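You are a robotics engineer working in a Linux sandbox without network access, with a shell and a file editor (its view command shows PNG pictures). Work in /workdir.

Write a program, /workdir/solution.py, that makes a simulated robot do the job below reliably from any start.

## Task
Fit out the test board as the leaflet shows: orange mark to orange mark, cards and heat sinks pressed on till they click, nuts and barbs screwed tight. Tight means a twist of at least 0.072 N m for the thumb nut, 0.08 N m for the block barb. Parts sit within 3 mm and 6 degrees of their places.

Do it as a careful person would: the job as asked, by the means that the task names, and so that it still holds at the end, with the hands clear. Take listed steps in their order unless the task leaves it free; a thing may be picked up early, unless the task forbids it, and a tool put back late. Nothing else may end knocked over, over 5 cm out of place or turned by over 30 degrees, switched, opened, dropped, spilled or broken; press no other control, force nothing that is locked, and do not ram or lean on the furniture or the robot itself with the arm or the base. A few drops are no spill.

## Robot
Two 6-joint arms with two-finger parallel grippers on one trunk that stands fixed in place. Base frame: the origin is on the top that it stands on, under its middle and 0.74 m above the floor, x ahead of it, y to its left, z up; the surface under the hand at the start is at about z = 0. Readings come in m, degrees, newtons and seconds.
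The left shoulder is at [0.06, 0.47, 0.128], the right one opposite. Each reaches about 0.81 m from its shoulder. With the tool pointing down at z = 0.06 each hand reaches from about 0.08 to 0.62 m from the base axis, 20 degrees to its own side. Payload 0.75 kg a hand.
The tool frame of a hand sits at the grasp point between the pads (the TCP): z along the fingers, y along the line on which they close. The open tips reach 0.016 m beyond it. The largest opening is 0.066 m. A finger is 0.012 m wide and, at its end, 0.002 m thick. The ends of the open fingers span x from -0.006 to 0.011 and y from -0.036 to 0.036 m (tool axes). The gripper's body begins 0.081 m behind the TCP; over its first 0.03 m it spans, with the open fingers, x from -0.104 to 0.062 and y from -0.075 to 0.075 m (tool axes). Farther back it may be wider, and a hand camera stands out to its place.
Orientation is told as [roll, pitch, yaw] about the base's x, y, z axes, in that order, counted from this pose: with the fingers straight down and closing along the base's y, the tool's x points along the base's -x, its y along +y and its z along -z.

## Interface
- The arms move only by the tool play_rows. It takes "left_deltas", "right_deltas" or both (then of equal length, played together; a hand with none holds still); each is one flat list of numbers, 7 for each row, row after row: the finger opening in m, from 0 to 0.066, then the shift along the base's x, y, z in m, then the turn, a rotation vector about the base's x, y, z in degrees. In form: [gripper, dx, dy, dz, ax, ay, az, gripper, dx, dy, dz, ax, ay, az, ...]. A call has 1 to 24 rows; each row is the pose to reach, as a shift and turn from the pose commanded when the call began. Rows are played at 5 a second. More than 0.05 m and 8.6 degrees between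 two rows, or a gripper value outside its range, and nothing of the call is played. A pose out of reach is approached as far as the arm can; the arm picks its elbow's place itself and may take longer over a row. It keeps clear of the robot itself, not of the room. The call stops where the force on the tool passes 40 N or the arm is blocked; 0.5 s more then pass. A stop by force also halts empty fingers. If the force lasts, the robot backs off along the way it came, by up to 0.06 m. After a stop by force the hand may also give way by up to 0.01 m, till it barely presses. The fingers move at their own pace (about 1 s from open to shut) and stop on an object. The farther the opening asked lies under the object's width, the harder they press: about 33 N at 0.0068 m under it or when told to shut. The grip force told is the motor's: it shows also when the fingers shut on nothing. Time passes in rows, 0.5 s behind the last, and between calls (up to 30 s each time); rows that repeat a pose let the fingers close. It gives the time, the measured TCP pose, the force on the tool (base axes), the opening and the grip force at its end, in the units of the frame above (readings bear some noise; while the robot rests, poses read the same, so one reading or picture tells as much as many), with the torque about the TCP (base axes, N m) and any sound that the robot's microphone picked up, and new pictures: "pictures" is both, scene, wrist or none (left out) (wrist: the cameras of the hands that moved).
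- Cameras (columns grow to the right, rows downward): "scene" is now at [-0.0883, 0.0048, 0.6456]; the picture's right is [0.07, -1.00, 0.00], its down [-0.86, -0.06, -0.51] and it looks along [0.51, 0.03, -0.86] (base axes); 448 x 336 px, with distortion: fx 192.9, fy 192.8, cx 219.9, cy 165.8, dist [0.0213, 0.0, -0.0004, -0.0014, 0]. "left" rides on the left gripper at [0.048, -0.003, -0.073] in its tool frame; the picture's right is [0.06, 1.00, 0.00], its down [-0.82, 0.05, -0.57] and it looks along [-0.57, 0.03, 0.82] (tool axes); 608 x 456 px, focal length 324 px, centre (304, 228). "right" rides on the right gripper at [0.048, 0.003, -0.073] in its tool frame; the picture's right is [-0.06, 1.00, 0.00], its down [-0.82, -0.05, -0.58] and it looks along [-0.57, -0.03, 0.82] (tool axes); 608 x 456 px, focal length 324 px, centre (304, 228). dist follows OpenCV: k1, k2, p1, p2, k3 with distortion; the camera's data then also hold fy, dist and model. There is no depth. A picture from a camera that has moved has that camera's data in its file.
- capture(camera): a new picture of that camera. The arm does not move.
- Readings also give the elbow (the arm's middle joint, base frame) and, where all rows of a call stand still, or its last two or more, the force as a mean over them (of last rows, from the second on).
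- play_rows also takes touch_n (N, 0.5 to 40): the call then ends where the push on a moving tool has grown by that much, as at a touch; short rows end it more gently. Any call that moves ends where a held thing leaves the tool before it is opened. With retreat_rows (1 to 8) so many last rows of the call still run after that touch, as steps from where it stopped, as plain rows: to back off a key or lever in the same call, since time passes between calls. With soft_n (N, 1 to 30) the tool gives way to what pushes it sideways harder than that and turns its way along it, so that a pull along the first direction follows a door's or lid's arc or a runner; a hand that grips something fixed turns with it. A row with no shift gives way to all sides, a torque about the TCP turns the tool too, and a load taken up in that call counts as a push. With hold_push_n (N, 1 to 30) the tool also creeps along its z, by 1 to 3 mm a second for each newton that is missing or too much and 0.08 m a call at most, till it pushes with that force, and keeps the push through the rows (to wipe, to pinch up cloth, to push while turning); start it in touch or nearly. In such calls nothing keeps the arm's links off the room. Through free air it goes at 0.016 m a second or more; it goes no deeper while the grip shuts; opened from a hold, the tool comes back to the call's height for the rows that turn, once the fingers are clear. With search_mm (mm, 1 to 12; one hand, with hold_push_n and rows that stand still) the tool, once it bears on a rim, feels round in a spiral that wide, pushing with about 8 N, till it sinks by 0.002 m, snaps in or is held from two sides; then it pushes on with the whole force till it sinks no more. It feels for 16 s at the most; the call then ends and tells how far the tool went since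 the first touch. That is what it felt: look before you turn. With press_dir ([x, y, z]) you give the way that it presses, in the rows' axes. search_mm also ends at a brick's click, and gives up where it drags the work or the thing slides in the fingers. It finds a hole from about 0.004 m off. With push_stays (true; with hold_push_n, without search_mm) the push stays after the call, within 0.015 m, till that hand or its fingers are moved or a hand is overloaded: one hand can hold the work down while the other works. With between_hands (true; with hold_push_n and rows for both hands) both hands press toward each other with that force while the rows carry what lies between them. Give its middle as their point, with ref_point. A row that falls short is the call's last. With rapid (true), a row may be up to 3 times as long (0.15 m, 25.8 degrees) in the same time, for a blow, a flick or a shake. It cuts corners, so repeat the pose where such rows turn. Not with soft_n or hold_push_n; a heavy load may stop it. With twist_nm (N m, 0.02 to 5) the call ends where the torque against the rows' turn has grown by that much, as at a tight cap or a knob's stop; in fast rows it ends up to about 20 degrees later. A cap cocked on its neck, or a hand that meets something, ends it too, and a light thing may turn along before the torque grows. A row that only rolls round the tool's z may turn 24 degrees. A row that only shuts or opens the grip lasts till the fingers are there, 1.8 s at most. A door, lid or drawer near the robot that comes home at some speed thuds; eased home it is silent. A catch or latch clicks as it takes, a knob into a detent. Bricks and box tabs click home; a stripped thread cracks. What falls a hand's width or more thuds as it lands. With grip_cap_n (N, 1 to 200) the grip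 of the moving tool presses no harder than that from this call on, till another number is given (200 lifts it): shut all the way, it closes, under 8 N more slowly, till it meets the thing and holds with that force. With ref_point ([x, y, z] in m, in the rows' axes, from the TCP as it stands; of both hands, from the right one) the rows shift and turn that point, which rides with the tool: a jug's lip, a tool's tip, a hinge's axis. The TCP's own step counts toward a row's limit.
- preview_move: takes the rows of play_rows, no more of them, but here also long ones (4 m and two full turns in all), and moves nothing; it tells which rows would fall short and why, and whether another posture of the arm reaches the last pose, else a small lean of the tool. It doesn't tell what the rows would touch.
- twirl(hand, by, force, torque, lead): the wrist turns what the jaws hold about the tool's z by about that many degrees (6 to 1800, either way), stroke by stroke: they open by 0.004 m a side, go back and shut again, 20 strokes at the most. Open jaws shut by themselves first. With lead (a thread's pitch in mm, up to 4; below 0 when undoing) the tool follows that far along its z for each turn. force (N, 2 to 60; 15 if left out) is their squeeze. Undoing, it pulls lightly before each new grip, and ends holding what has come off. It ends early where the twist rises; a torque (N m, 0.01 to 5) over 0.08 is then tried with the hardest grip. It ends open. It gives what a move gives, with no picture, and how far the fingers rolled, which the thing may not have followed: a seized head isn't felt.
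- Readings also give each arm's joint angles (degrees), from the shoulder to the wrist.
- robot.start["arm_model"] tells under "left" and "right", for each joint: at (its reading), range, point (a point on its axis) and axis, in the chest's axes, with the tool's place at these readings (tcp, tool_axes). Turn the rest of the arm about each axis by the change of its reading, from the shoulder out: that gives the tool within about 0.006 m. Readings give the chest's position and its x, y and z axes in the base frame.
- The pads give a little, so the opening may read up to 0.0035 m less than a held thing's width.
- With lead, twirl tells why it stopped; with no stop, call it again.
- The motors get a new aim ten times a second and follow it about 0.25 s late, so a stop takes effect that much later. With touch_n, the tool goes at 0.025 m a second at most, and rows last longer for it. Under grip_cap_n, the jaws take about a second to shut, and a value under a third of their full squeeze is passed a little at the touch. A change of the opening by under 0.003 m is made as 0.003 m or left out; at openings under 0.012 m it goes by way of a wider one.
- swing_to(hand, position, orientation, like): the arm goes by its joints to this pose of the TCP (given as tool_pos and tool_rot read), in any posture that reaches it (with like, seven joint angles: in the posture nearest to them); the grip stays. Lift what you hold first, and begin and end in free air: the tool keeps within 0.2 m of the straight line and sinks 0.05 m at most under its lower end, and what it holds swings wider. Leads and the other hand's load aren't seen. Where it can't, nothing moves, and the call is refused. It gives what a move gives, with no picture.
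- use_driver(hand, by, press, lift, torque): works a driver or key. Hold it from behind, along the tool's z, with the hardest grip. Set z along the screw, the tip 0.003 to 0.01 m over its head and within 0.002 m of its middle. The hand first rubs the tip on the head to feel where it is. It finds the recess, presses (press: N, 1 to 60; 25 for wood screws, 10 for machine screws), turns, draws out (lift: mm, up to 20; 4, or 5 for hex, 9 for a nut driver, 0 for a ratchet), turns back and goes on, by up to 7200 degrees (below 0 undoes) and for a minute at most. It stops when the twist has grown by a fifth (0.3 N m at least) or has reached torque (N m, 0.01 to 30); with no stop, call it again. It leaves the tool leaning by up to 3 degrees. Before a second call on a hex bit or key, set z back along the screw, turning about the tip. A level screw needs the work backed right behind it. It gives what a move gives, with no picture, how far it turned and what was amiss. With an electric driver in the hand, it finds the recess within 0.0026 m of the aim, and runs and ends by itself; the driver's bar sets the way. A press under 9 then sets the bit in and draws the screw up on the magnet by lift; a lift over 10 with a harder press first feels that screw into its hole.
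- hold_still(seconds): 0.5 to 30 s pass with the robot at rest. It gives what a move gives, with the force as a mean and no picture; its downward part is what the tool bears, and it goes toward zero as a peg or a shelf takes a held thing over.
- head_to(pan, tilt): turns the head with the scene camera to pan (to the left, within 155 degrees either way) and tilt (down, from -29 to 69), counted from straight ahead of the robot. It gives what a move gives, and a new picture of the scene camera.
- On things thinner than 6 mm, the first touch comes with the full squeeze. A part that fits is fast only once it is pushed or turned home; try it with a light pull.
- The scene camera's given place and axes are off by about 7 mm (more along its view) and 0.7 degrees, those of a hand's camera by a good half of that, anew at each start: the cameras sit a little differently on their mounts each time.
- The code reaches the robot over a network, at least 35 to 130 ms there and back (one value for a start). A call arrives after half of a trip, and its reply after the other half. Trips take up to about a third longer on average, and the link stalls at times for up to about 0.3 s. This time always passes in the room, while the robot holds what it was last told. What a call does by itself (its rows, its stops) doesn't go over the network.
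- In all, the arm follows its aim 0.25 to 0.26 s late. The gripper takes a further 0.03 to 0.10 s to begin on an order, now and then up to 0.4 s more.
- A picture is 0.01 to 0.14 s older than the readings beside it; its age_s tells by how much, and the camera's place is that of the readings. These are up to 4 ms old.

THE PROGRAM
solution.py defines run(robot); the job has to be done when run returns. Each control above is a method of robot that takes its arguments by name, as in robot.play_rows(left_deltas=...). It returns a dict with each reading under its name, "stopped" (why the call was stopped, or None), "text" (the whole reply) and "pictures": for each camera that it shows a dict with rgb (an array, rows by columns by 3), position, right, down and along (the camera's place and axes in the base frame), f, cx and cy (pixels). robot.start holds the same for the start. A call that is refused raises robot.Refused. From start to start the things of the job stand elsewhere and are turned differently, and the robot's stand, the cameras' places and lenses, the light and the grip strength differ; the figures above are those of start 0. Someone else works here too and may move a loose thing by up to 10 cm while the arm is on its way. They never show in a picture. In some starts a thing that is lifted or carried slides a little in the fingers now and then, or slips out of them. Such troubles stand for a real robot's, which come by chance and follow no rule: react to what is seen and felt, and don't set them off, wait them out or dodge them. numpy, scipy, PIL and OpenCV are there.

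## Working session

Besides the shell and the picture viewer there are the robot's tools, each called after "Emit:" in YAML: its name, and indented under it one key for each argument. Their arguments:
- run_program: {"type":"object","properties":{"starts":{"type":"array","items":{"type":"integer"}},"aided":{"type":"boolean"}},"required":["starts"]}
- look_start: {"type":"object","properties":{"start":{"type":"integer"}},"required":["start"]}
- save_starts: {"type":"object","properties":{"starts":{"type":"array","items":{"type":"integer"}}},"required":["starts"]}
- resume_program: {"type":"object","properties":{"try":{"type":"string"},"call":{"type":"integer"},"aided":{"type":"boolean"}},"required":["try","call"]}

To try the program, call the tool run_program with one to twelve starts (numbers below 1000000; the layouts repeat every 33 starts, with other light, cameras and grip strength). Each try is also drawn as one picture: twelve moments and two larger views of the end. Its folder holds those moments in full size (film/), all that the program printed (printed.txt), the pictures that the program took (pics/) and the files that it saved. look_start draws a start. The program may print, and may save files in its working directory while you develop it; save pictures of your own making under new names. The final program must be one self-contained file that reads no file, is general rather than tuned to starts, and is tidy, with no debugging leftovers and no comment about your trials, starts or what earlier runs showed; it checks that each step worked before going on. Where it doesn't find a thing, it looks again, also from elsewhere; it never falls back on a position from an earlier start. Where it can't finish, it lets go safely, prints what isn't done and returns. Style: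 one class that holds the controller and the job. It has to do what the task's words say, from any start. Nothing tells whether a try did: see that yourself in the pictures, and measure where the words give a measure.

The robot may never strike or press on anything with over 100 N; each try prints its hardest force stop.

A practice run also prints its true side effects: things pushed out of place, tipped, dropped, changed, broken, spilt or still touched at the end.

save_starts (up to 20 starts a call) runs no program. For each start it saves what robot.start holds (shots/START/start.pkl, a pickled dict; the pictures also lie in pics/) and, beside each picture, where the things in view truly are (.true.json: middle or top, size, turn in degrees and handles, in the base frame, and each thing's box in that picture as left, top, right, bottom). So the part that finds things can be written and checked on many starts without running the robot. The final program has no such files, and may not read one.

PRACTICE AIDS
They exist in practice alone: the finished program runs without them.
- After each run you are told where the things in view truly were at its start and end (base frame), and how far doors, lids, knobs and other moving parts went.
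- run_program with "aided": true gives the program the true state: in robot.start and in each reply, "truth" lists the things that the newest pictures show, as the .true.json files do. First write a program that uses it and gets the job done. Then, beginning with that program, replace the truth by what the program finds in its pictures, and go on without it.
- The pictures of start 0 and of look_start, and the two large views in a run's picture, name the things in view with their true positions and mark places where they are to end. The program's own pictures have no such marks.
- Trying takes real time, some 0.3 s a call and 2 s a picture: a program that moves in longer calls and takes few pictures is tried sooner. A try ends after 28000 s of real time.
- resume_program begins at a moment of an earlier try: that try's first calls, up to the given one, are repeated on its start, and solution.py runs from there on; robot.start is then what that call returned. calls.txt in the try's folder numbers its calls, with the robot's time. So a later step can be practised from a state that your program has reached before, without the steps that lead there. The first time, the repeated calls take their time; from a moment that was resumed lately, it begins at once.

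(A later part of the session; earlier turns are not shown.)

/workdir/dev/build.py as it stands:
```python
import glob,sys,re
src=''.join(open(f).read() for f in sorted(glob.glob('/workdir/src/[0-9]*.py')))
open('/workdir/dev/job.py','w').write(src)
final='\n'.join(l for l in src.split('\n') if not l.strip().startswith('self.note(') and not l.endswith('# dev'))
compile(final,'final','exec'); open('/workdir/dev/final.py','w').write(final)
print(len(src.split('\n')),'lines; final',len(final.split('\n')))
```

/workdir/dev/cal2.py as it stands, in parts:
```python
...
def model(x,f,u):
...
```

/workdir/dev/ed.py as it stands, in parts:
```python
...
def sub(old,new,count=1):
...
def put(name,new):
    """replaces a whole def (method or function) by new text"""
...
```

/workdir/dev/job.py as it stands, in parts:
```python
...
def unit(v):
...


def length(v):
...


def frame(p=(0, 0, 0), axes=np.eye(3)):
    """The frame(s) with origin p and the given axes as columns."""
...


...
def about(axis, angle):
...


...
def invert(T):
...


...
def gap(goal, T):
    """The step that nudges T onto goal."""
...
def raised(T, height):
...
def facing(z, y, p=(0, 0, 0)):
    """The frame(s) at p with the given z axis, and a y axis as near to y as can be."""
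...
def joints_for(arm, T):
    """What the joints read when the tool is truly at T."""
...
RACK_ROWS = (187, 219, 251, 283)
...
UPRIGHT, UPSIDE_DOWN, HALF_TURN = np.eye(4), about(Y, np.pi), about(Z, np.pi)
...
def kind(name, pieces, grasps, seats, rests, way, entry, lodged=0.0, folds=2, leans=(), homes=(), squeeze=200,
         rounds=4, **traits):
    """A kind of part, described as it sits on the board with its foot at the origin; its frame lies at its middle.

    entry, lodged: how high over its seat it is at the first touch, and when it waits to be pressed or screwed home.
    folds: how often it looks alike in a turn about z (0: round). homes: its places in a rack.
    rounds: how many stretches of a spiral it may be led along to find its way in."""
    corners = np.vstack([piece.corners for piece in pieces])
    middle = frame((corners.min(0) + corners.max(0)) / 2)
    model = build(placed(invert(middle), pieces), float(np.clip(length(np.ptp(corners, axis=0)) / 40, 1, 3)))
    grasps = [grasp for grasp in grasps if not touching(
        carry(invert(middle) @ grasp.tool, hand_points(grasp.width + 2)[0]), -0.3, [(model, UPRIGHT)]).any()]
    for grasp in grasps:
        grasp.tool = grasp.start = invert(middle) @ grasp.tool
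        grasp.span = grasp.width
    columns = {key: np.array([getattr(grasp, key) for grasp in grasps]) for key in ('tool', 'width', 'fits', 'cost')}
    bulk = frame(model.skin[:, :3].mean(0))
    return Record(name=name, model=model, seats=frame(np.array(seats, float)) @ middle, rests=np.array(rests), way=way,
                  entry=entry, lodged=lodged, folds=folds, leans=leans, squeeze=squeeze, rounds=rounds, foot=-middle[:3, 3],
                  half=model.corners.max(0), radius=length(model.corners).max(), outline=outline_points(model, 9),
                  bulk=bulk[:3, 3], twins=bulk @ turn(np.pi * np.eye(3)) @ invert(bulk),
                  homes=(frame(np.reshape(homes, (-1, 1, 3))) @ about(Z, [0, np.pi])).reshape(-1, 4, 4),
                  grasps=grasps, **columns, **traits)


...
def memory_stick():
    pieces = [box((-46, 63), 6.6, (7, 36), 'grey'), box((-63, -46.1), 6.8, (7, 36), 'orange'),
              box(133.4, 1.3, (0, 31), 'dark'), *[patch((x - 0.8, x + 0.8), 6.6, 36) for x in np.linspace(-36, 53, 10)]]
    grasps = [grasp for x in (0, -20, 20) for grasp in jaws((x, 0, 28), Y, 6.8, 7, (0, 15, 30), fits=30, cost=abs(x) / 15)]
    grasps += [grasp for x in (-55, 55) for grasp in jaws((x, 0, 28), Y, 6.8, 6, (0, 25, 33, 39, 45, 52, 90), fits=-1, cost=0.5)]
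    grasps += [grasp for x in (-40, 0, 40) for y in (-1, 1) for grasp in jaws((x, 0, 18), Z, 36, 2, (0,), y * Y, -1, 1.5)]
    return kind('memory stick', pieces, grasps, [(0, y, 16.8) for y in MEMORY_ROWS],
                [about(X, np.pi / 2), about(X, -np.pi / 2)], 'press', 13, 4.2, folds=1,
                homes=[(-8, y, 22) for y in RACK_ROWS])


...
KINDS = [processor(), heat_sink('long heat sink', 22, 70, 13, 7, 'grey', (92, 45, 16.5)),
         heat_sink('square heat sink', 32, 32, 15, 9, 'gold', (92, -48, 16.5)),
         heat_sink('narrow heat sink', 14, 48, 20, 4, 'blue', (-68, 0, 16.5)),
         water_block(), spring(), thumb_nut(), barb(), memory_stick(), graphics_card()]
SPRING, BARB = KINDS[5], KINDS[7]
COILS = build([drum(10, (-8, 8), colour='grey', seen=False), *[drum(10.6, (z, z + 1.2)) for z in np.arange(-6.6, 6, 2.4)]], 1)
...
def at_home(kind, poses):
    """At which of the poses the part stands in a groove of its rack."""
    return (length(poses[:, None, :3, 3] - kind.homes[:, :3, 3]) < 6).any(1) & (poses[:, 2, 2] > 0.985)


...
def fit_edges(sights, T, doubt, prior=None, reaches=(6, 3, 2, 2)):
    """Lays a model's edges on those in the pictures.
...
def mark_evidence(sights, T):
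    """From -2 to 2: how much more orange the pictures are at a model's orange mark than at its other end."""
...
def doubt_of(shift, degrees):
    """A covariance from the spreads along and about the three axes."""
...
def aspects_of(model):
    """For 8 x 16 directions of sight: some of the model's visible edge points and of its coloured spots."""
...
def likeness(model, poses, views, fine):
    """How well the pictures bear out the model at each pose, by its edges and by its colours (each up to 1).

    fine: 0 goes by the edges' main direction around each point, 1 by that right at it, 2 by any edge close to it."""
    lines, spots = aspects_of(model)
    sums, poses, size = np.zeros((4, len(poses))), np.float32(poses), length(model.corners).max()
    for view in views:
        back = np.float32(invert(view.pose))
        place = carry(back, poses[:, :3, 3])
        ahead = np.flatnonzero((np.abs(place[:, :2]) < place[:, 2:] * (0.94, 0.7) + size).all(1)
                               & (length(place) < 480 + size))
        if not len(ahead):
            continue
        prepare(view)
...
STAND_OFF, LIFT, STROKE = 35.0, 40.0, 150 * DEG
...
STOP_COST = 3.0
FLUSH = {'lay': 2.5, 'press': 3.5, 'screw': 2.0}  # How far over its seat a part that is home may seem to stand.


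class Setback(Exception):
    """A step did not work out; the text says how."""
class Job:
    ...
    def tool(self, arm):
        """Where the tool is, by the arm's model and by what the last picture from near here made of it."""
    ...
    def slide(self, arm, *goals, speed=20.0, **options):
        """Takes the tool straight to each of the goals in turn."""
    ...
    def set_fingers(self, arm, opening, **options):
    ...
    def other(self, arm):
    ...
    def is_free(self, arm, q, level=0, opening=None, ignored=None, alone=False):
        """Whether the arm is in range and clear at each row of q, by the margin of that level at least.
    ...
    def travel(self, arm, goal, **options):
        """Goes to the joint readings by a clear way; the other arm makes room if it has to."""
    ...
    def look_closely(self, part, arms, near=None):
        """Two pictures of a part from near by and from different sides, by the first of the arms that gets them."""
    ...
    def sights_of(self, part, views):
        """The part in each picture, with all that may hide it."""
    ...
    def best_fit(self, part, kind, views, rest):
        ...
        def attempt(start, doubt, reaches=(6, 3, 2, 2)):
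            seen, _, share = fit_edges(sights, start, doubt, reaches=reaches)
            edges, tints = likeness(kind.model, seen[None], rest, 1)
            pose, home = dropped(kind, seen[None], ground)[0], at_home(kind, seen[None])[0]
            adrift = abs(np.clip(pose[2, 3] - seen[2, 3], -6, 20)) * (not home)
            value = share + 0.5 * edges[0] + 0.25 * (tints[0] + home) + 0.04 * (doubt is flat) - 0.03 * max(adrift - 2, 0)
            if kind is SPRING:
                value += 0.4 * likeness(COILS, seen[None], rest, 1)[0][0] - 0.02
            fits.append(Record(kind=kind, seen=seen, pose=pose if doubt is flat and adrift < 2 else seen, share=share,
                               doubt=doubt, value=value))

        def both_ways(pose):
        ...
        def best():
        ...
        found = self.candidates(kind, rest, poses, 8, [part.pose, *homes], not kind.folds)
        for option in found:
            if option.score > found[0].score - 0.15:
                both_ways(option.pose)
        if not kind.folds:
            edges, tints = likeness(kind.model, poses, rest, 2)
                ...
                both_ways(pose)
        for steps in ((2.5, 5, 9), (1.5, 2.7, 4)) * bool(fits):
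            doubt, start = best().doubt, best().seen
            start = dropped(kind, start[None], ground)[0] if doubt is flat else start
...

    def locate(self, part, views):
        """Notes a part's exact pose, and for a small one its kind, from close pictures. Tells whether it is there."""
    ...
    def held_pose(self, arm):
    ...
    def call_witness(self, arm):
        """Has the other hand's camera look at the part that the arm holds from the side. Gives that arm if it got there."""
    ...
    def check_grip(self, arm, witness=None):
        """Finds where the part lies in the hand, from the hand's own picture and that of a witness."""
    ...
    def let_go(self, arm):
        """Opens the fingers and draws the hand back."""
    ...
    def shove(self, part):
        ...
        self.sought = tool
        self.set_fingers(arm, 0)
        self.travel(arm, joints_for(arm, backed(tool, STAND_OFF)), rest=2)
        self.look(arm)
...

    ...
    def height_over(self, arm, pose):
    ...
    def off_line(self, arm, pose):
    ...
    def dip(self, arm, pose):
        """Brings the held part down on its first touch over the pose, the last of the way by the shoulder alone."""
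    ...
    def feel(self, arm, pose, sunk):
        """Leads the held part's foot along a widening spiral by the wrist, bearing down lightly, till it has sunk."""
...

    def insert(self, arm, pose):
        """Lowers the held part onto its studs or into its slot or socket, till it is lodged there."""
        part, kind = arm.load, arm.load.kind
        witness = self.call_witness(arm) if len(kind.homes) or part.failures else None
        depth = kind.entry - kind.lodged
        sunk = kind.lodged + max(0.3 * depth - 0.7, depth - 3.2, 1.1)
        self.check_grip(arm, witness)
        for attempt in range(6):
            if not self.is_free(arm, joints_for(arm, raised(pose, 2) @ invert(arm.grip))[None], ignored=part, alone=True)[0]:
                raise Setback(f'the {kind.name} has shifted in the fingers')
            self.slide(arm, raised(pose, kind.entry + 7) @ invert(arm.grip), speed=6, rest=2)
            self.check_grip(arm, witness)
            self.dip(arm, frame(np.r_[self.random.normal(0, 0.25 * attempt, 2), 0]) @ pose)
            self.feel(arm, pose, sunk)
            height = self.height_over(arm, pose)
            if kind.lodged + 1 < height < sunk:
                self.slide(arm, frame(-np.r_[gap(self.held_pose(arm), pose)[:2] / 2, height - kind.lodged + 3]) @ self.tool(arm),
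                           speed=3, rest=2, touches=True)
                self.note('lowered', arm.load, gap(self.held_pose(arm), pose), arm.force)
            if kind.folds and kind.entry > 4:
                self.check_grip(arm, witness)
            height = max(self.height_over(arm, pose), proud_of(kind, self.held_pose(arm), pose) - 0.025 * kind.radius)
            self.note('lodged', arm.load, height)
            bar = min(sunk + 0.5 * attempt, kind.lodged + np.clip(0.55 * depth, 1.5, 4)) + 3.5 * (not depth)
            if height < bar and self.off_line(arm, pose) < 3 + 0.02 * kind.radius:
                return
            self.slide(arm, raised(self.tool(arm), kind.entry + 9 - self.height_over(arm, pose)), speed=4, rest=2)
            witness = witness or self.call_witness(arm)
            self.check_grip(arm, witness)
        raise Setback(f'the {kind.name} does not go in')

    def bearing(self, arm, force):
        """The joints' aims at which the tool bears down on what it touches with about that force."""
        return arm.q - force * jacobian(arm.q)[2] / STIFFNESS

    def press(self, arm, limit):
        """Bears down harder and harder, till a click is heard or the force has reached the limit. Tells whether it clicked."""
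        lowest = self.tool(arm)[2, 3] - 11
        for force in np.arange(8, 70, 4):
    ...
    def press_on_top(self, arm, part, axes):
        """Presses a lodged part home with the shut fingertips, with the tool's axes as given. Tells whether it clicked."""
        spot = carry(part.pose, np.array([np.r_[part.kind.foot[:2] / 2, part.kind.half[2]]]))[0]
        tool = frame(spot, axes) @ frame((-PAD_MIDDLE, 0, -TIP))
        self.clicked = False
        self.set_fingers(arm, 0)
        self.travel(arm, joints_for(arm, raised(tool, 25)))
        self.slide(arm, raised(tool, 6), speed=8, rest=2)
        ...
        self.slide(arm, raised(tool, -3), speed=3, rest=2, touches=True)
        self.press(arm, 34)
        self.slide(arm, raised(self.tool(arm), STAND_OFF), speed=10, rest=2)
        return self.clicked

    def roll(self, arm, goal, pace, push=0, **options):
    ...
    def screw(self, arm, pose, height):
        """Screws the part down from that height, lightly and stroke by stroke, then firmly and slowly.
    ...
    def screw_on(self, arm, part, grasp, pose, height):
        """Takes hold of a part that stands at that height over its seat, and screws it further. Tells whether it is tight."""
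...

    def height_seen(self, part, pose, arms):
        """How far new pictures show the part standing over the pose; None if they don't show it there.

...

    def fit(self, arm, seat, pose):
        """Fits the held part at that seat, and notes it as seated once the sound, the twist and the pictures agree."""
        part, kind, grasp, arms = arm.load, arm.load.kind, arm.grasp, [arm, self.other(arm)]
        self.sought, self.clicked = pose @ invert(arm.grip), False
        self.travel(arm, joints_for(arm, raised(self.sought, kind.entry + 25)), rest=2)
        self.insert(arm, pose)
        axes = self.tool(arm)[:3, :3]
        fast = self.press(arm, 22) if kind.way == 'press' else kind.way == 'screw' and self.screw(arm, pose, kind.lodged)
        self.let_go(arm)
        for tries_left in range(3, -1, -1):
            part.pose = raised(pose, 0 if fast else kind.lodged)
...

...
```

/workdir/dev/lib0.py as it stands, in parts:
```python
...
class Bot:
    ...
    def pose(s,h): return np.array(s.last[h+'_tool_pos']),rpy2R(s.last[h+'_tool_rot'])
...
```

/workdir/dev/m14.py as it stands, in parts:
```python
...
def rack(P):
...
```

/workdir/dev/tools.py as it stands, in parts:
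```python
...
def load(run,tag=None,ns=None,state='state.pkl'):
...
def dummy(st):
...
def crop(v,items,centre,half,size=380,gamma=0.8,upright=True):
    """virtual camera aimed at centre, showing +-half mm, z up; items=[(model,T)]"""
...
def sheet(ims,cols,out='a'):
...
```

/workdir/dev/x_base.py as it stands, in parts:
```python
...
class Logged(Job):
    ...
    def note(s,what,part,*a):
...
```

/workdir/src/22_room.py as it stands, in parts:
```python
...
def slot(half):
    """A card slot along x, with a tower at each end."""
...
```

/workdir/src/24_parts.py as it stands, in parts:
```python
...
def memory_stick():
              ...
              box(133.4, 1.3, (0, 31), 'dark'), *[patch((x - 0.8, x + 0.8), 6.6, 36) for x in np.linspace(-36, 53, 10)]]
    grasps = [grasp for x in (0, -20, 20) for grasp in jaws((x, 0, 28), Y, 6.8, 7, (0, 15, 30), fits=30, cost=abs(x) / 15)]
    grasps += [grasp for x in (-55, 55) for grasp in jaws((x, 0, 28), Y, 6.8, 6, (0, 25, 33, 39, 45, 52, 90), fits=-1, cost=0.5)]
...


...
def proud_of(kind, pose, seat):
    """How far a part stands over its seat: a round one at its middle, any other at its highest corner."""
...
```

```bash
cd /workdir/dev; cp -r ../src ../src_bak7; cat > /tmp/x.py <<'EOF'
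from ed import *
put('insert','''
    def insert(self, arm, pose):
        """Lowers the held part onto its studs or into its slot or socket, till it is lodged there or has clicked."""
        part, kind = arm.load, arm.load.kind
        witness = self.call_witness(arm) if len(kind.homes) or part.failures or arm.share < 0.25 else None
        depth = kind.entry - kind.lodged
        sunk = kind.lodged + max(0.3 * depth - 0.7, depth - 3.2, 1.1)
        self.check_grip(arm, witness)
        for attempt in range(6):
            if not self.is_free(arm, joints_for(arm, raised(pose, 2) @ invert(arm.grip))[None], ignored=part, alone=True)[0]:
                raise Setback(f'the {kind.name} has shifted in the fingers')
            self.slide(arm, raised(pose, kind.entry + 7) @ invert(arm.grip), speed=6, rest=2)
            self.check_grip(arm, witness)
            self.clicked = False
            self.dip(arm, frame(np.r_[self.random.normal(0, 0.25 * attempt, 2), 0]) @ pose)
            self.feel(arm, pose, sunk)
            height = self.height_over(arm, pose)
            if kind.lodged + 1 < height < sunk:
                self.slide(arm, frame(-np.r_[gap(self.held_pose(arm), pose)[:2] / 2, height - kind.lodged + 3]) @ self.tool(arm),
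                           speed=3, rest=2, touches=True)
                self.note('lowered', arm.load, gap(self.held_pose(arm), pose), arm.force)
            if self.clicked and kind.way == 'press':
                return
            if kind.folds and kind.entry > 4:
                self.check_grip(arm, witness)
            height = max(self.height_over(arm, pose), proud_of(kind, self.held_pose(arm), pose) - 0.025 * kind.radius)
            self.note('lodged', arm.load, height)
            bar = min(sunk + 0.5 * attempt, kind.lodged + np.clip(0.55 * depth, 1.5, 4)) + 3.5 * (not depth)
            if height < bar and self.off_line(arm, pose) < 3 + 0.02 * kind.radius:
                return
            self.lift_off(arm, pose)
            witness = witness or self.call_witness(arm)
            self.check_grip(arm, witness)
        raise Setback(f'the {kind.name} does not go in')

    def lift_off(self, arm, pose):
        self.slide(arm, raised(self.tool(arm), arm.load.kind.entry + 9 - self.height_over(arm, pose)), speed=4, rest=2)
''')
sub('''        """Presses a lodged part home with the shut fingertips, with the tool's axes as given. Tells whether it clicked."""''',
    '''        """Presses a lodged part home with the shut fingertips, with the tool's axes as given."""''')
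sub('''        self.clicked = False
        self.set_fingers(arm, 0)
''','''        self.set_fingers(arm, 0)
''')
sub('''        self.press(arm, 34)
        self.slide(arm, raised(self.tool(arm), STAND_OFF), speed=10, rest=2)
        return self.clicked
''','''        self.press(arm, 25 if len(part.kind.homes) else 34)
        self.slide(arm, raised(self.tool(arm), STAND_OFF), speed=10, rest=2)
''')
put('height_seen','''
    def height_seen(self, arm, part, pose, expected):
        """How far new pictures show the part standing over the pose; None if they don't show it there.

        Of fits that are about as good, the one nearest to the expected height counts."""
        kind, part.pose = part.kind, raised(pose, expected)
        for _ in range(2):
            sights = self.sights_of(part, self.look_closely(part, [arm, self.other(arm)]))
            fits = [fit_edges(sights, raised(pose, height), doubt_of((1, 1, 2), 3 if kind.folds else 1))
                    for height in np.arange(0, min(kind.entry, 7) + 1, 2)]
            seen, _, share = max(fits, key=lambda fit: fit[2] - 0.012 * abs(gap(fit[0], part.pose)[2]))
            part.pose = seen if share > 0.2 else part.pose
            self.note('verified', part, gap(seen, pose), share, 'proud', proud_of(kind, seen, pose))
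            if share > 0.2 and length(gap(seen, pose)[:2]) < 2.5:
                return proud_of(kind, seen, pose)
        return None

    def lay_home(self, arm, pose):
        """Lets go of the lodged part. Tells whether the pictures show it home."""
        part = arm.load
        self.let_go(arm)
        height = self.height_seen(arm, part, pose, 0)
        return height is not None and height < min(0.6 * part.kind.entry, 2.5)

    def press_home(self, arm, pose):
        """Presses the lodged part on. Tells whether it has clicked.

        One that stands on edge in a slot is rather drawn out and tried anew than pressed by its top, which tilts it."""
        part, axes = arm.load, self.tool(arm)[:3, :3]
        if not self.press(arm, 26) and len(part.kind.homes) and part.failures < 5:
            self.lift_off(arm, pose)
            return False
        self.let_go(arm)
        for _ in range(3):
            if self.clicked or self.height_seen(arm, part, pose, part.kind.lodged) is None:
                break
            self.press_on_top(arm, part, axes)
        part.pose = pose if self.clicked else part.pose
        return self.clicked

    def screw_home(self, arm, pose):
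        """Screws the lodged part on. Tells whether it is tight and does not stand proud."""
        part, grasp = arm.load, arm.grasp
        tight = self.screw(arm, pose, part.kind.lodged)
        self.let_go(arm)
        for tries_left in range(3, -1, -1):
            height = self.height_seen(arm, part, pose, 0 if tight else part.kind.lodged)
            if height is None or not tries_left or tight and height < 2:
                return tight
            tight = self.screw_on(arm, part, grasp, pose, max(height, 0))
''')
put('fit','''
    def fit(self, arm, seat, pose):
        """Fits the held part at that seat, and notes it as seated once the click, the twist or the pictures say so."""
        part, kind, self.sought = arm.load, arm.load.kind, pose @ invert(arm.grip)
        self.travel(arm, joints_for(arm, raised(self.sought, kind.entry + 25)), rest=2)
        self.insert(arm, pose)
        if not {'lay': self.lay_home, 'press': self.press_home, 'screw': self.screw_home}[kind.way](arm, pose):
            raise Setback(f'the {kind.name} is not home')
        part.seat = seat
''')
sub('''FLUSH = {'lay': 2.5, 'press': 3.5, 'screw': 2.0}  # How far over its seat a part that is home may seem to stand.
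''','')
sub("(0, 15, 30), fits=30, cost=abs(x) / 15)]","(0, 15, 30), fits=30, cost=abs(x) / 8)]")
EOF
PYTHONPATH=. python3 /tmp/x.py && python3 build.py && grep -n "lodged=" ../src/24_parts.py | head -3; grep -n "FLUSH" -r ../src *.py | grep -v "^job\|^final"
```

```text
2633 lines; final 2610
26:def kind(name, pieces, grasps, seats, rests, way, entry, lodged=0.0, folds=2, leans=(), homes=(), squeeze=200,
44:                  entry=entry, lodged=lodged, folds=folds, leans=leans, squeeze=squeeze, rounds=rounds, foot=-middle[:3, 3],
```

```bash
cd /workdir/dev; cat e16.py; echo ------; head -30 e12.py; echo ------; cat /tmp/t6.py
```

```text
"""benchmark of locate on logged examine events of large parts, in parallel"""
import sys,re,multiprocessing as mp
from tools import *
only=os.environ.get('K','sink|processor|block$')
def events():
    E=[]
    for d in sorted(glob.glob('/workdir/runs/'+os.environ.get('R','02[6-9]')+'_*')):
        run=os.path.basename(d)
        for line in open(d+'/out.txt'):
            m=re.match(r'\s*(\d+) (examined|not found).*?(processor|long heat sink|square heat sink|narrow heat sink|water block|memory stick|graphics card) at \[(.*?)\]',line)
            if m and re.search(only,m.group(3)): E.append((run,int(m.group(1)),m.group(3),np.array(m.group(4).split(),float)))
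    return E
def one(e):
    run,n,name,p=e; V,st=load(run,ns=range(n-6,n+1)); V=V[-2:]
    if not V: return None
    j=dummy(st); j.parts=[Record(kind=KIND[k],pose=T,seat=s,failures=0) for k,T,s in V[-1].parts]; part=min([q for q in j.parts if q.kind.name==name],key=lambda q:length(q.pose[:3,3]-p))
    t=time.process_time(); ok=j.locate(part,V); t=time.process_time()-t
    c=[(np.array(x['centre'])*1000+st.shift,x) for v in V for x in v.truth if x['name']==name]
    c,x=min(c,key=lambda c:length(c[0]-p)) if c else (p*np.nan,{})
    if not length(c-p)<15: return dict(run=run,n=n,name=name,ok=ok,real=False,bad=ok,pose=part.pose,err=c*0,tilt=0,x={},t=t,p=p,value=part.fits[0].value,share=part.fits[0].share)
    tilt=np.degrees(np.arccos(part.pose[2,2])); bad=not ok or length(c-part.pose[:3,3])>1.6 or abs(tilt-x.get('tilt',tilt))>3.5 and name!='graphics card'
    return dict(run=run,n=n,name=name,ok=ok,real=True,bad=bad,pose=part.pose,err=part.pose[:3,3]-c,tilt=tilt,x=x,t=t,p=p,value=part.fits[0].value,share=part.fits[0].share)
if __name__=='__main__':
    with mp.Pool(2) as P: R=[r for r in P.map(one,events(),2) if r]
    old={(r['run'],r['n']):r for r in pickle.load(open('/tmp/e16.pk','rb'))} if os.path.exists('/tmp/e16.pk') else {}
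    ims=[]
    for r in R:
        o=old.get((r['run'],r['n'])); flip=o and (o['pose'][:3,2]@r['pose'][:3,2]<0.8 or r['name']=='processor' and o['pose'][:3,0]@r['pose'][:3,0]<0.8)
        if r['bad'] or flip:
            print(r['run'],r['n'],r['name'],'FLIP' if flip else '',r['ok'],r['real'],'%.2f %.2f'%(r['value'],r['share']),r['err'],'tilt %.0f'%r['tilt'],r['x'].get('tilt'),r['x'].get('yaw'))
            V,st=load(r['run'],ns=range(r['n']-6,r['n']+1)); k=KIND[r['name']]; ims+=[crop(v,[(k.model,r['pose'])],r['p'],k.radius+12,260) for v in V[-2:]]
    print(sum(r['bad'] for r in R),'bad of',len(R),'cpu %.1f'%np.mean([r['t'] for r in R]))
    if not old or os.environ.get('SAVE'): pickle.dump(R,open('/tmp/e16.pk','wb'))
    if ims: sheet(ims[:30],6)
------
"""benchmark of locate on small parts: real and false candidates"""
from tools import *
import re,multiprocessing as mp
COIL=build([drum(10,(-8,8),colour='grey',seen=False),*[drum(10.6,(z,z+1.2)) for z in np.arange(-6.6,6,2.4)]],1)
def events():
    E=[]
    for d in sorted(glob.glob('/workdir/runs/'+os.environ.get('R','02[2-9]')+'_*')):
        if not os.path.exists(d+'/out.txt'): continue
        for line in open(d+'/out.txt'):
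            m=re.match(r'\s*(\d+) (examined|not found|doubtful).*?(mounting spring|thumb nut|block barb) at \[(.*?)\]',line)
            if m:
                e=(os.path.basename(d),int(m.group(1)),m.group(3),np.array(m.group(4).split(),float))
                if sum(o[0]==e[0] and length(o[3]-e[3])<6 for o in E)<3: E.append(e)
    return E
def one(e):
    run,n,name,p=e
    try: V,st=load(run,ns=range(n-6,n+1))
    except Exception: return None
    V=V[-2:]
    if not V or V[-1].n!=n: return None
    j=dummy(st); j.parts=[Record(kind=KIND[k],pose=T,seat=s,failures=0) for k,T,s in V[-1].parts]; R=np.random.default_rng(n)
    near=[q for q in j.parts if length(q.pose[:2,3]-p[:2])<9 and q.seat is None and not q.kind.folds]
    part=near[0] if near else Record(kind=KIND[name],seat=None,failures=0)
    part.pose=frame(p+np.r_[R.normal(0,3,2),0])
    t=time.process_time(); ok=j.locate(part,V); t=time.process_time()-t
    c=[(np.array(x['centre'])*1000+st.shift,x) for x in V[-1].truth if x['name'] in('mounting spring','thumb nut','block barb')]
    c=[(a,x) for a,x in c if length(a[:2]-p[:2])<14 and not any(q.seat is not None and length(q.pose[:3,3]-a)<5 for q in j.parts)]
    f=[f for f in part.fits if f.kind is part.kind][0] if ok else max(part.fits,key=lambda f:f.value); second=sorted(f.value for f in part.fits)[-2]
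    if not hasattr(f,'seen'): return None
    real=bool(c); a,x=min(c,key=lambda c:length(c[0]-f.seen[:3,3])) if c else (None,None)
------
from tools import *
j=revive('031_start90',1452); k=KIND['graphics card']; part=next(p for p in j.parts if p.kind is k)
V,st=load('031_start90',ns=range(1456,1462)); part.pose=next(T for kk,T,s in V[-1].parts if kk==k.name); part.seen=part.pose
print(j.base[:3,3],part.pose, JOINT_RANGE['left']/DEG)
for arm in j.arms: arm.q=j.parking(arm,25)
why(j,part)
shifts = about(Z, np.arange(24) * np.pi / 12)[:, None, :3, 0] * np.arange(10, 161, 10)[:, None]
ground=j.ground(part)
poses = dropped(k, (frame(shifts) @ part.pose).reshape(-1, 4, 4), ground).reshape(24, -1, 4, 4)
clear = np.logical_and.accumulate(poses[..., 2, 3] < part.pose[2, 3] + 1.5, 1)
g=j.grasp_costs(part,poses.reshape(-1,4,4),LIFT).min((0,2)).reshape(24,-1)
for a in range(24): print(a*15,' '.join('  . ' if not c else '%4.1f'%x for c,x in zip(clear[a],g[a])))
for a in (0,1,2,3,4,22,23):
    for d in (3,7,11):
        c,t=j.pushes(j.arms[0],part,shifts[a,d]); print(a*15,length(shifts[a,d]).round(),'%.1f'%c,None if t is None else (carry(t,np.array([[0,0,TIP]]))[0].round(),t[:3,2].round(2)))
im=np.uint8(np.clip(ground/3,0,255)); h=j.ground(); cv2.imwrite('/workdir/v/a.png',cv2.resize(np.uint8(np.clip(h/2.5,0,255))[::-1,::-1],None,fx=1.5,fy=1.5,interpolation=0))
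```

```bash
cd /workdir/dev; rm -f /tmp/e16.pk; time K=memory R=031 ./py e16.py 2>&1 | tail -30; awk '/===== memory/{f=1} f' ../runs/031_start96/out.txt | grep -E "examined|not found|doubtful|Setback|search|=====" | cut -c1-200 | tail -32
```

```text
031_start83 1243 memory stick  False True 0.43 0.28 [-0.86 -0.59  0.5 ] tilt 0 0 -90.0
031_start84 1299 memory stick  True False 1.15 0.52 [-0.  0.  0.] tilt 0 None None
031_start84 1446 memory stick  True False 1.15 0.53 [0. 0. 0.] tilt 0 None None
031_start86 1388 memory stick  True False 1.12 0.54 [0. 0. 0.] tilt 0 None None
031_start86 1429 memory stick  True False 1.10 0.54 [-0.  0.  0.] tilt 0 None None
031_start87 1225 memory stick  True False 1.17 0.55 [-0.  0.  0.] tilt 0 None None
031_start87 1271 memory stick  True False 1.14 0.56 [-0.  0.  0.] tilt 0 None None
031_start87 1435 memory stick  True True 0.95 0.66 [ 9.46 -0.69  0.29] tilt 1 2 90.0
031_start88 1265 memory stick  True False 1.19 0.56 [0. 0. 0.] tilt 0 None None
031_start88 1358 memory stick  True False 1.19 0.58 [0. 0. 0.] tilt 0 None None
031_start90 1277 memory stick  True False 1.17 0.58 [-0.  0.  0.] tilt 0 None None
031_start90 1410 memory stick  True False 1.23 0.62 [0. 0. 0.] tilt 0 None None
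031_start92 1402 memory stick  True False 1.11 0.56 [-0.  0.  0.] tilt 0 None None
031_start92 1471 memory stick  True False 1.14 0.55 [0. 0. 0.] tilt 0 None None
031_start92 1536 memory stick  True False 1.19 0.58 [0. 0. 0.] tilt 0 None None
031_start92 1554 memory stick  True False 1.17 0.49 [0. 0. 0.] tilt 0 None None
031_start93 1552 memory stick  True False 1.14 0.53 [0. 0. 0.] tilt 0 None None
031_start93 1589 memory stick  True False 0.68 0.45 [ 0. -0.  0.] tilt 0 None None
031_start93 1617 memory stick  True False 0.73 0.41 [0. 0. 0.] tilt 0 None None
031_start93 1764 memory stick  True False 0.73 0.44 [0. 0. 0.] tilt 0 None None
031_start93 1868 memory stick  True False 1.06 0.44 [0. 0. 0.] tilt 0 None None
031_start93 2223 memory stick  True False 0.69 0.45 [0. 0. 0.] tilt 0 None None
031_start94 1211 memory stick  True False 1.11 0.53 [-0.  0.  0.] tilt 0 None None
031_start94 1385 memory stick  True False 1.11 0.56 [0. 0. 0.] tilt 0 None None
031_start96 1168 memory stick  True False 1.17 0.57 [-0.  0.  0.] tilt 0 None None
031_start96 1214 memory stick  True False 1.18 0.58 [-0.  0.  0.] tilt 0 None None
031_start96 1260 memory stick  True False 1.17 0.61 [-0.  0.  0.] tilt 0 None None
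031_start96 1473 memory stick  True True 0.66 0.45 [ 18.24 -30.76 -11.52] tilt 90 15 -90.0
031_start96 1607 memory stick  True False 0.67 0.40 [-0. -0.  0.] tilt 0 None None
33 bad of 58 cpu 1.0
1507 doubtful False memory stick at [ 48.3 -26.2  60.9] up [-0.26  0.87 -0.42] true [ -1. -90.  32.] yaw -90.0 tilt 15 0.35
1512 doubtful False memory stick at [40.9 28.7 43.9] up [-0.28 -0.96 -0.05] true [ -1. -90.  32.] yaw -90.0 tilt 15 0.30
1569 doubtful False memory stick at [-14.7 157.1  12.3] up [-0.02  0.95 -0.32] true [ -1. -90.  32.] yaw -90.0 tilt 15 0.66
1573 doubtful False memory stick at [ -0.5 157.7  11.7] up [ 0.    0.93 -0.36] true [ -1. -90.  32.] yaw -90.0 tilt 15 0.67
1577 doubtful True memory stick at [-21.1 152.2   3.4] up [-0.  1. -0.] true [ -1. -90.  32.] yaw -90.0 tilt 15 0.75
1581 examined 0.35 [0.0 0.0 -1.9 | 0.0 0.0 0.0] inf left memory stick at [-22.3 150.3   5.7] up [0. 1. 0.] true [ -1. -90.  32.] yaw -90.0 tilt 15 0.64
1585 examined 0.75 [0.0 0.0 0.0 | 0.0 0.0 0.0] 18.54 left graphics card at [-121.5  195.2   10.6] up [0.99 0.   0.11]  1.19
1607 examined 0.47 [0.0 0.0 -0.7 | 0.0 0.0 0.0] inf left memory stick at [-19.4 152.    3.5] up [ 0. -1. -0.] true [ -1. -90.  32.] yaw -90.0 tilt 15 0.66
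Setback: no grasp gets the memory stick fitted.
1613 not found memory stick at [-19.4 152.    3.5] up [ 0. -1. -0.] true [ -1. -90.  32.] yaw -90.0 tilt 15 0.60
Setback: the memory stick is not where it was.
     search memory stick [-19.41 152.05   3.52]
1629 doubtful False memory stick at [ 53.5 156.7  16.2] up [ 0.22  0.92 -0.32] true [ -1. -90.  32.] yaw -90.0 tilt 15 0.50
1633 doubtful False memory stick at [ 45.  147.7   3.6] up [-0.12 -0.99 -0.11] true [ -1. -90.  32.] yaw -90.0 tilt 15 0.61
1637 doubtful False memory stick at [ 22.8 146.    4.4] up [-0.   -1.   -0.07] true [ -1. -90.  32.] yaw -90.0 tilt 15 0.54
1641 doubtful False memory stick at [ 10.6 145.8   4.1] up [ 0.03 -0.99 -0.12] true [ -1. -90.  32.] yaw -90.0 tilt 15 0.68
1645 doubtful False memory stick at [ 78.5 147.    6.9] up [ 0.02 -0.99 -0.11] true [ -1. -90.  32.] yaw -90.0 tilt 15 0.42
1649 doubtful False memory stick at [ 74.1 157.3  16.5] up [ 0.16  0.92 -0.35] true [ -1. -90.  32.] yaw -90.0 tilt 15 0.50
1702 doubtful False memory stick at [ 83.5 157.8   5.6] up [-0.05  0.91 -0.42] true [ -1. -90.  32.] yaw -90.0 tilt 15 0.51
1706 doubtful False memory stick at [106.6 154.7  12.2] up [ 0.09 -0.97 -0.21] true [ -1. -90.  32.] yaw -90.0 tilt 15 0.55
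1710 doubtful False memory stick at [ 92.1 155.2  12.9] up [ 0.12 -0.98 -0.14] true [ -1. -90.  32.] yaw -90.0 tilt 15 0.42
1714 doubtful False memory stick at [135.4 273.8  33.4] up [ 0.09 -0.99  0.05] true [ -1. -90.  32.] yaw -90.0 tilt 15 0.54
1718 doubtful False memory stick at [-26.9 294.9  21.5] up [ 0.06  1.   -0.06] true [ -1. -90.  32.] yaw -90.0 tilt 15 0.60
1722 doubtful False memory stick at [-28.3 145.7   5.3] up [ 0.06 -0.99  0.13] true [ -1. -90.  32.] yaw -90.0 tilt 15 0.53
1776 doubtful False memory stick at [ 91.7 145.8   4.7] up [-0.03  0.97 -0.24] true [ -1. -90.  32.] yaw -90.0 tilt 15 0.41
1780 doubtful False memory stick at [ 79.5 158.3   4.8] up [-0.04  0.93 -0.37] true [ -1. -90.  32.] yaw -90.0 tilt 15 0.55
1784 doubtful False memory stick at [ 63.6 145.4   7.2] up [0.19 0.97 0.17] true [ -1. -90.  32.] yaw -90.0 tilt 15 0.52
1788 doubtful False memory stick at [-26.1 157.2   9.5] up [-0.06 -0.9  -0.43] true [ -1. -90.  32.] yaw -90.0 tilt 15 0.69
1792 doubtful False memory stick at [144.5 245.7  28.7] up [ 0.08  0.99 -0.15] true [ -1. -90.  32.] yaw -90.0 tilt 15 0.61
1796 doubtful False memory stick at [ -0.  158.8  13.4] up [ 0.05  0.89 -0.45] true [ -1. -90.  32.] yaw -90.0 tilt 15 0.57
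===== graphics card t 2791.8
1802 examined 0.75 [0.0 0.0 0.1 | 0.0 0.0 0.0] 5.05 left graphics card at [248.2 336.6   8.6] up [ 1.    0.   -0.01]  1.23
real	0m32.447s
user	1m1.960s
sys	0m0.444s
```

```bash
cd /workdir/dev; cat > /tmp/x.py <<'EOF'
from ed import *
sub("SPRING, BARB = KINDS[5], KINDS[7]","SPRING, BARB, MEMORY = KINDS[5], KINDS[7], KINDS[8]")
sub("""                homes=[(-8, y, 22) for y in RACK_ROWS])""","""                homes=[(-8, y, 22) for y in RACK_ROWS], leans=about(X, np.radians([-50, -22, 0, 22, 50])))""")
sub("""                value += 0.4 * likeness(COILS, seen[None], rest, 1)[0][0] - 0.02
""","""                value += 0.4 * likeness(COILS, seen[None], rest, 1)[0][0] - 0.02
            if kind is MEMORY:
                value += 0.12 * (mark_evidence(sights, seen) - 1)
""")
sub("""        for steps in ((2.5, 5, 9), (1.5, 2.7, 4)) * bool(fits):
""","""        if kind is MEMORY and fits:
            attempt(best().seen @ HALF_TURN, best().doubt)
        for steps in ((2.5, 5, 9), (1.5, 2.7, 4)) * bool(fits):
""")
sub("""    lines, spots = aspects_of(model)
    sums, poses,""","""    if len(poses) > 4000:
        return np.hstack([likeness(model, some, views, fine) for some in np.array_split(poses, len(poses) // 4000 + 1)])
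    lines, spots = aspects_of(model)
    sums, poses,""")
EOF
PYTHONPATH=. python3 /tmp/x.py && python3 build.py
cat > e18.py <<'EOF'
"""locate on logged memory events, with pictures"""
import re,multiprocessing as mp
from tools import *
def events():
    E=[]
    for d in sorted(glob.glob('/workdir/runs/'+os.environ.get('R','031')+'_*')):
        for line in open(d+'/out.txt'):
            m=re.match(r'\s*(\d+) (examined|not found|doubtful).*?memory stick at \[(.*?)\] up \[(.*?)\]',line)
            if m: E.append((os.path.basename(d),int(m.group(1)),np.array(m.group(3).split(),float),np.array(m.group(4).split(),float),m.group(2)))
    return E
def one(e):
    run,n,p,up,what=e
    try: V,st=load(run,ns=range(n-6,n+1))
    except Exception: return
    V=V[-2:]
    if not V: return
    j=dummy(st); j.parts=[Record(kind=KIND[k],pose=T,seat=s,failures=0) for k,T,s in V[-1].parts]
    near=[q for q in j.parts if q.kind is MEMORY and length(q.pose[:3,3]-p)<14 and q.seat is None]
    part=near[0] if near and what!='doubtful' else Record(kind=MEMORY,seat=None,failures=0,pose=facing(unit(up),Y+0.01*X if abs(up[1])<0.5 else Z,p))
    t=time.process_time(); ok=j.locate(part,V); f=part.fits[0]
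    return dict(run=run,n=n,what=what,ok=ok,p=p,seen=f.seen,value=f.value,share=f.share,ev=mark_evidence(j.sights_of(part,V),f.seen),t=time.process_time()-t,home=at_home(MEMORY,f.seen[None])[0])
if __name__=='__main__':
    with mp.Pool(2) as P: R=[r for r in P.map(one,events(),2) if r]
    ims=[]; H=[r for r in R if r['home'] and r['ok']]
    print('home',len(H),'value',np.percentile([r['value'] for r in H],[0,10,50,100]),'ev',np.percentile([r['ev'] for r in H],[0,10,50,100]),'cpu',np.mean([r['t'] for r in R]))
    for r in R:
        if r['home'] and r['ok']: continue
        print(r['run'][-7:],r['n'],r['what'],r['ok'],'%.2f %.2f ev %.1f'%(r['value'],r['share'],r['ev']),r['seen'][:3,3].round(),r['seen'][2,:3].round(2)) if r['ok'] or r['what']!='doubtful' or r['value']>0.55 else 0
        if r['ok'] or r['value']>0.6: V,st=load(r['run'],ns=range(r['n']-6,r['n']+1)); ims+=[crop(v,[(MEMORY.model,r['seen'])],r['p'],85,260) for v in V[-2:]]
    if ims: sheet(ims[:30],6)
EOF
time ./py e18.py
```

```text
2639 lines; final 2616
home 47 value [1.12 1.16 1.24 1.38] ev [1.22 1.5  1.7  1.88] cpu 1.4861258737851242
start83 1243 examined False 0.35 0.28 ev 0.3 [ -8. 293.  37.] [-0.  0.  1.]
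start87 1435 examined True 0.96 0.66 ev 1.0 [   9. -103.   38.] [-0.01 -0.02  1.  ]
start93 1589 not found False 0.60 0.34 ev 1.2 [ 69. -44.  29.] [ 0.    0.96 -0.28]
start93 1608 doubtful True 0.98 0.59 ev 1.5 [ 66. -44.  31.] [ 0.07  0.86 -0.51]
start93 1612 doubtful True 0.81 0.37 ev 1.8 [ 61. -39.  27.] [ 0.07 -0.93  0.36]
start93 1617 examined True 0.75 0.46 ev 1.7 [ 62. -40.  29.] [ 0.07 -0.92  0.38]
start93 1764 not found False 0.63 0.36 ev 1.2 [  3. -99.  41.] [-0.   -0.03  1.  ]
start93 1782 doubtful True 0.82 0.45 ev 1.5 [ -0. -93.  36.] [-0.01  0.    1.  ]
start93 1864 doubtful False 0.64 0.43 ev 0.0 [161. 286.  15.] [ 0.    0.71 -0.71]
start93 1952 not found False 0.33 0.21 ev -0.0 [163. 286.  19.] [ 0.01 -0.78  0.62]
start93 2048 not found False 0.46 0.28 ev -0.0 [  2. 137.  19.] [0.   0.01 1.  ]
start93 2205 doubtful True 0.78 0.51 ev 1.2 [  8. -98.  38.] [ 0.   -0.01  1.  ]
start93 2209 examined True 0.77 0.47 ev 1.9 [ -0. -96.  38.] [ 0.   -0.11  0.99]
start93 2223 not found True 0.71 0.31 ev 1.6 [ -0. -96.  32.] [-0. -0.  1.]
start96 1473 not found True 0.97 0.60 ev 1.9 [ -1. -90.  32.] [-0.   -0.23  0.97]
start96 1577 doubtful False 0.63 0.50 ev -0.0 [-21. 152.   1.] [-0.  1. -0.]
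start96 1581 examined False 0.50 0.30 ev 0.5 [-31. 148.  20.] [ 0. -1.  0.]
start96 1607 examined False 0.50 0.33 ev 0.0 [-14. 156.  22.] [-0.   -1.   -0.01]
start96 1613 not found False 0.50 0.38 ev 0.0 [ -5. 153.   4.] [0. 1. 0.]
start96 1788 doubtful False 0.57 0.41 ev -0.0 [  4. 156.  10.] [ 0.    0.9  -0.44]
real	1m36.374s
user	3m8.411s
sys	0m1.093s
```

View /workdir/v/a.png

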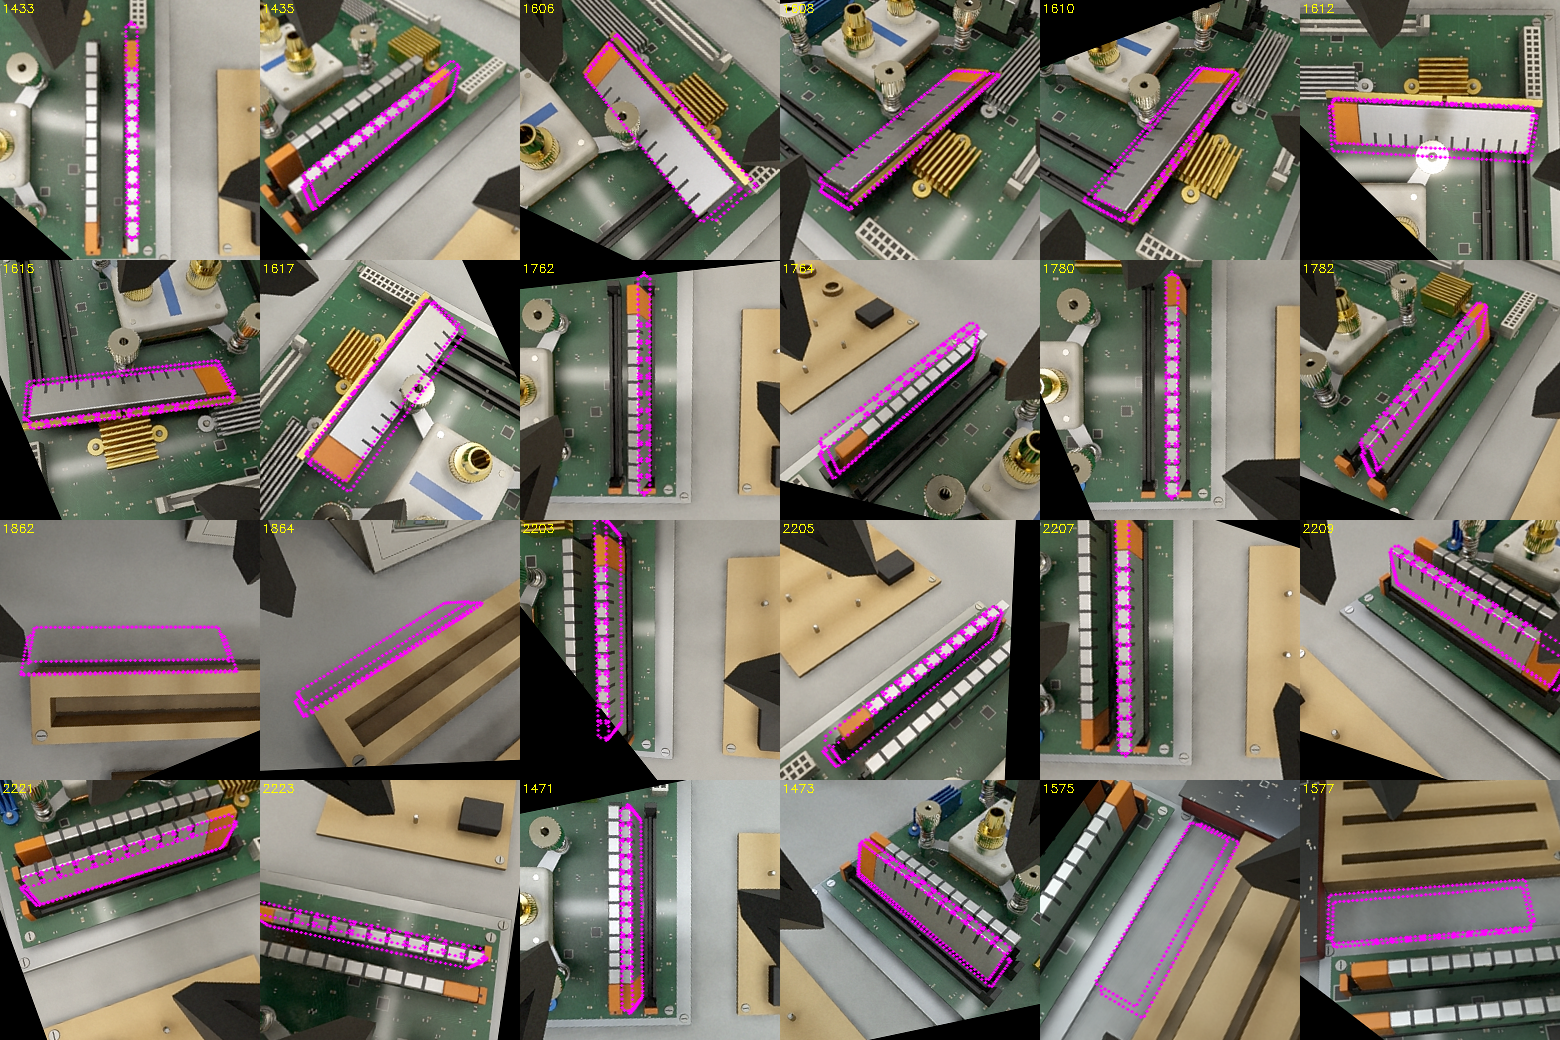

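```bash
cd /workdir/dev; cat > /tmp/x.py <<'EOF'
from ed import *
sub("""        if kind is MEMORY and fits:
            attempt(best().seen @ HALF_TURN, best().doubt)
""","""        for twin in best().seen @ kind.twins[:3 * (kind is MEMORY and bool(fits))]:
            attempt(twin, best().doubt)
""")
sub("""    bulk = frame(model.skin[:, :3].mean(0))
    return Record(name=name, model=model, seats=frame(np.array(seats, float)) @ middle, rests=np.array(rests), way=way,
""","""    bulk, seats = frame(model.skin[:, :3].mean(0)), frame(np.array(seats, float)) @ middle
    homes = homes and [*homes, *raised(seats, lodged)[:, :3, 3]]
    return Record(name=name, model=model, seats=seats, rests=np.array(rests), way=way,
""")
sub("homes: its places in a rack.","homes: where it stands on edge in a rack, as it may in its slots.")
sub('''"""At which of the poses the part stands in a groove of its rack."""''','''"""At which of the poses the part stands in a groove of its rack or in a slot."""''')
EOF
PYTHONPATH=. python3 /tmp/x.py && python3 build.py; sed -i "s/H=\[r for r in R if r\['home'\] and r\['ok'\]\]/H=[r for r in R if r['home'] and r['ok'] and r['seen'][1,3]>150]/; s/if r\['home'\] and r\['ok'\]: continue/if r['home'] and r['ok'] and r['seen'][1,3]>150: continue/" e18.py; time ./py e18.py; grep -n "MEMORY_ROWS" ../src/22_room.py
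```

```text
2640 lines; final 2617
home 47 value [1.12 1.16 1.24 1.38] ev [1.22 1.5  1.7  1.88] cpu 1.5577938795867765
start83 1243 examined False 0.43 0.26 ev 1.3 [ -6. 286.  35.] [ 0.  0. -1.]
start87 1435 examined True 0.80 0.49 ev 1.8 [  -0. -103.   45.] [-0.    0.01 -1.  ]
start93 1589 not found False 0.54 0.27 ev 1.4 [ 66. -38.  32.] [-0.06 -0.89  0.45]
start93 1608 doubtful True 0.80 0.42 ev 1.9 [ 60. -40.  27.] [ 0.07 -0.86  0.51]
start93 1612 doubtful True 0.81 0.37 ev 1.8 [ 61. -39.  27.] [ 0.07 -0.93  0.36]
start93 1617 examined True 0.75 0.46 ev 1.7 [ 62. -40.  29.] [ 0.07 -0.92  0.38]
start93 1764 not found True 0.90 0.35 ev 1.5 [   2. -100.   38.] [-0. -0.  1.]
start93 1782 doubtful True 0.91 0.66 ev 1.9 [ -0. -97.  38.] [-0.01  0.23  0.97]
start93 1864 doubtful False 0.64 0.43 ev 0.0 [161. 286.  15.] [ 0.    0.71 -0.7 ]
start93 1952 not found False 0.43 0.32 ev -0.0 [162. 285.  15.] [ 0.    0.76 -0.65]
start93 2048 not found False 0.46 0.28 ev -0.0 [  2. 137.  19.] [0.   0.01 1.  ]
start93 2205 doubtful True 0.83 0.43 ev 1.4 [  -1. -103.   50.] [0.   0.06 1.  ]
start93 2209 examined True 1.12 0.47 ev 1.9 [ -0. -96.  38.] [ 0.   -0.11  0.99]
start93 2223 not found True 0.94 0.37 ev 1.7 [ -1. -99.  37.] [ 0.01 -0.02  1.  ]
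start96 1473 not found False 0.63 0.49 ev 0.8 [   7. -101.   49.] [ 0.    0.19 -0.98]
start96 1573 doubtful False 0.61 0.44 ev 0.0 [ -3. 152.   4.] [0. 1. 0.]
start96 1577 doubtful False 0.63 0.50 ev -0.0 [-21. 152.   1.] [-0.  1. -0.]
start96 1581 examined False 0.50 0.30 ev 0.5 [-31. 148.  20.] [ 0. -1.  0.]
start96 1607 examined False 0.50 0.33 ev 0.0 [-14. 156.  22.] [-0.   -1.   -0.01]
start96 1613 not found False 0.50 0.38 ev 0.0 [ -5. 153.   4.] [0. 1. 0.]
start96 1788 doubtful False 0.57 0.41 ev -0.0 [  4. 156.  10.] [ 0.    0.9  -0.44]
1:STUDS, MEMORY_ROWS = grid((44, -44), (40, -40)), (78, -78, 102, -102)
25:    *[piece for y in MEMORY_ROWS for piece in placed(frame(y * Y), slot(73))]], 3)
real	1m41.068s
user	3m17.628s
sys	0m0.679s
```

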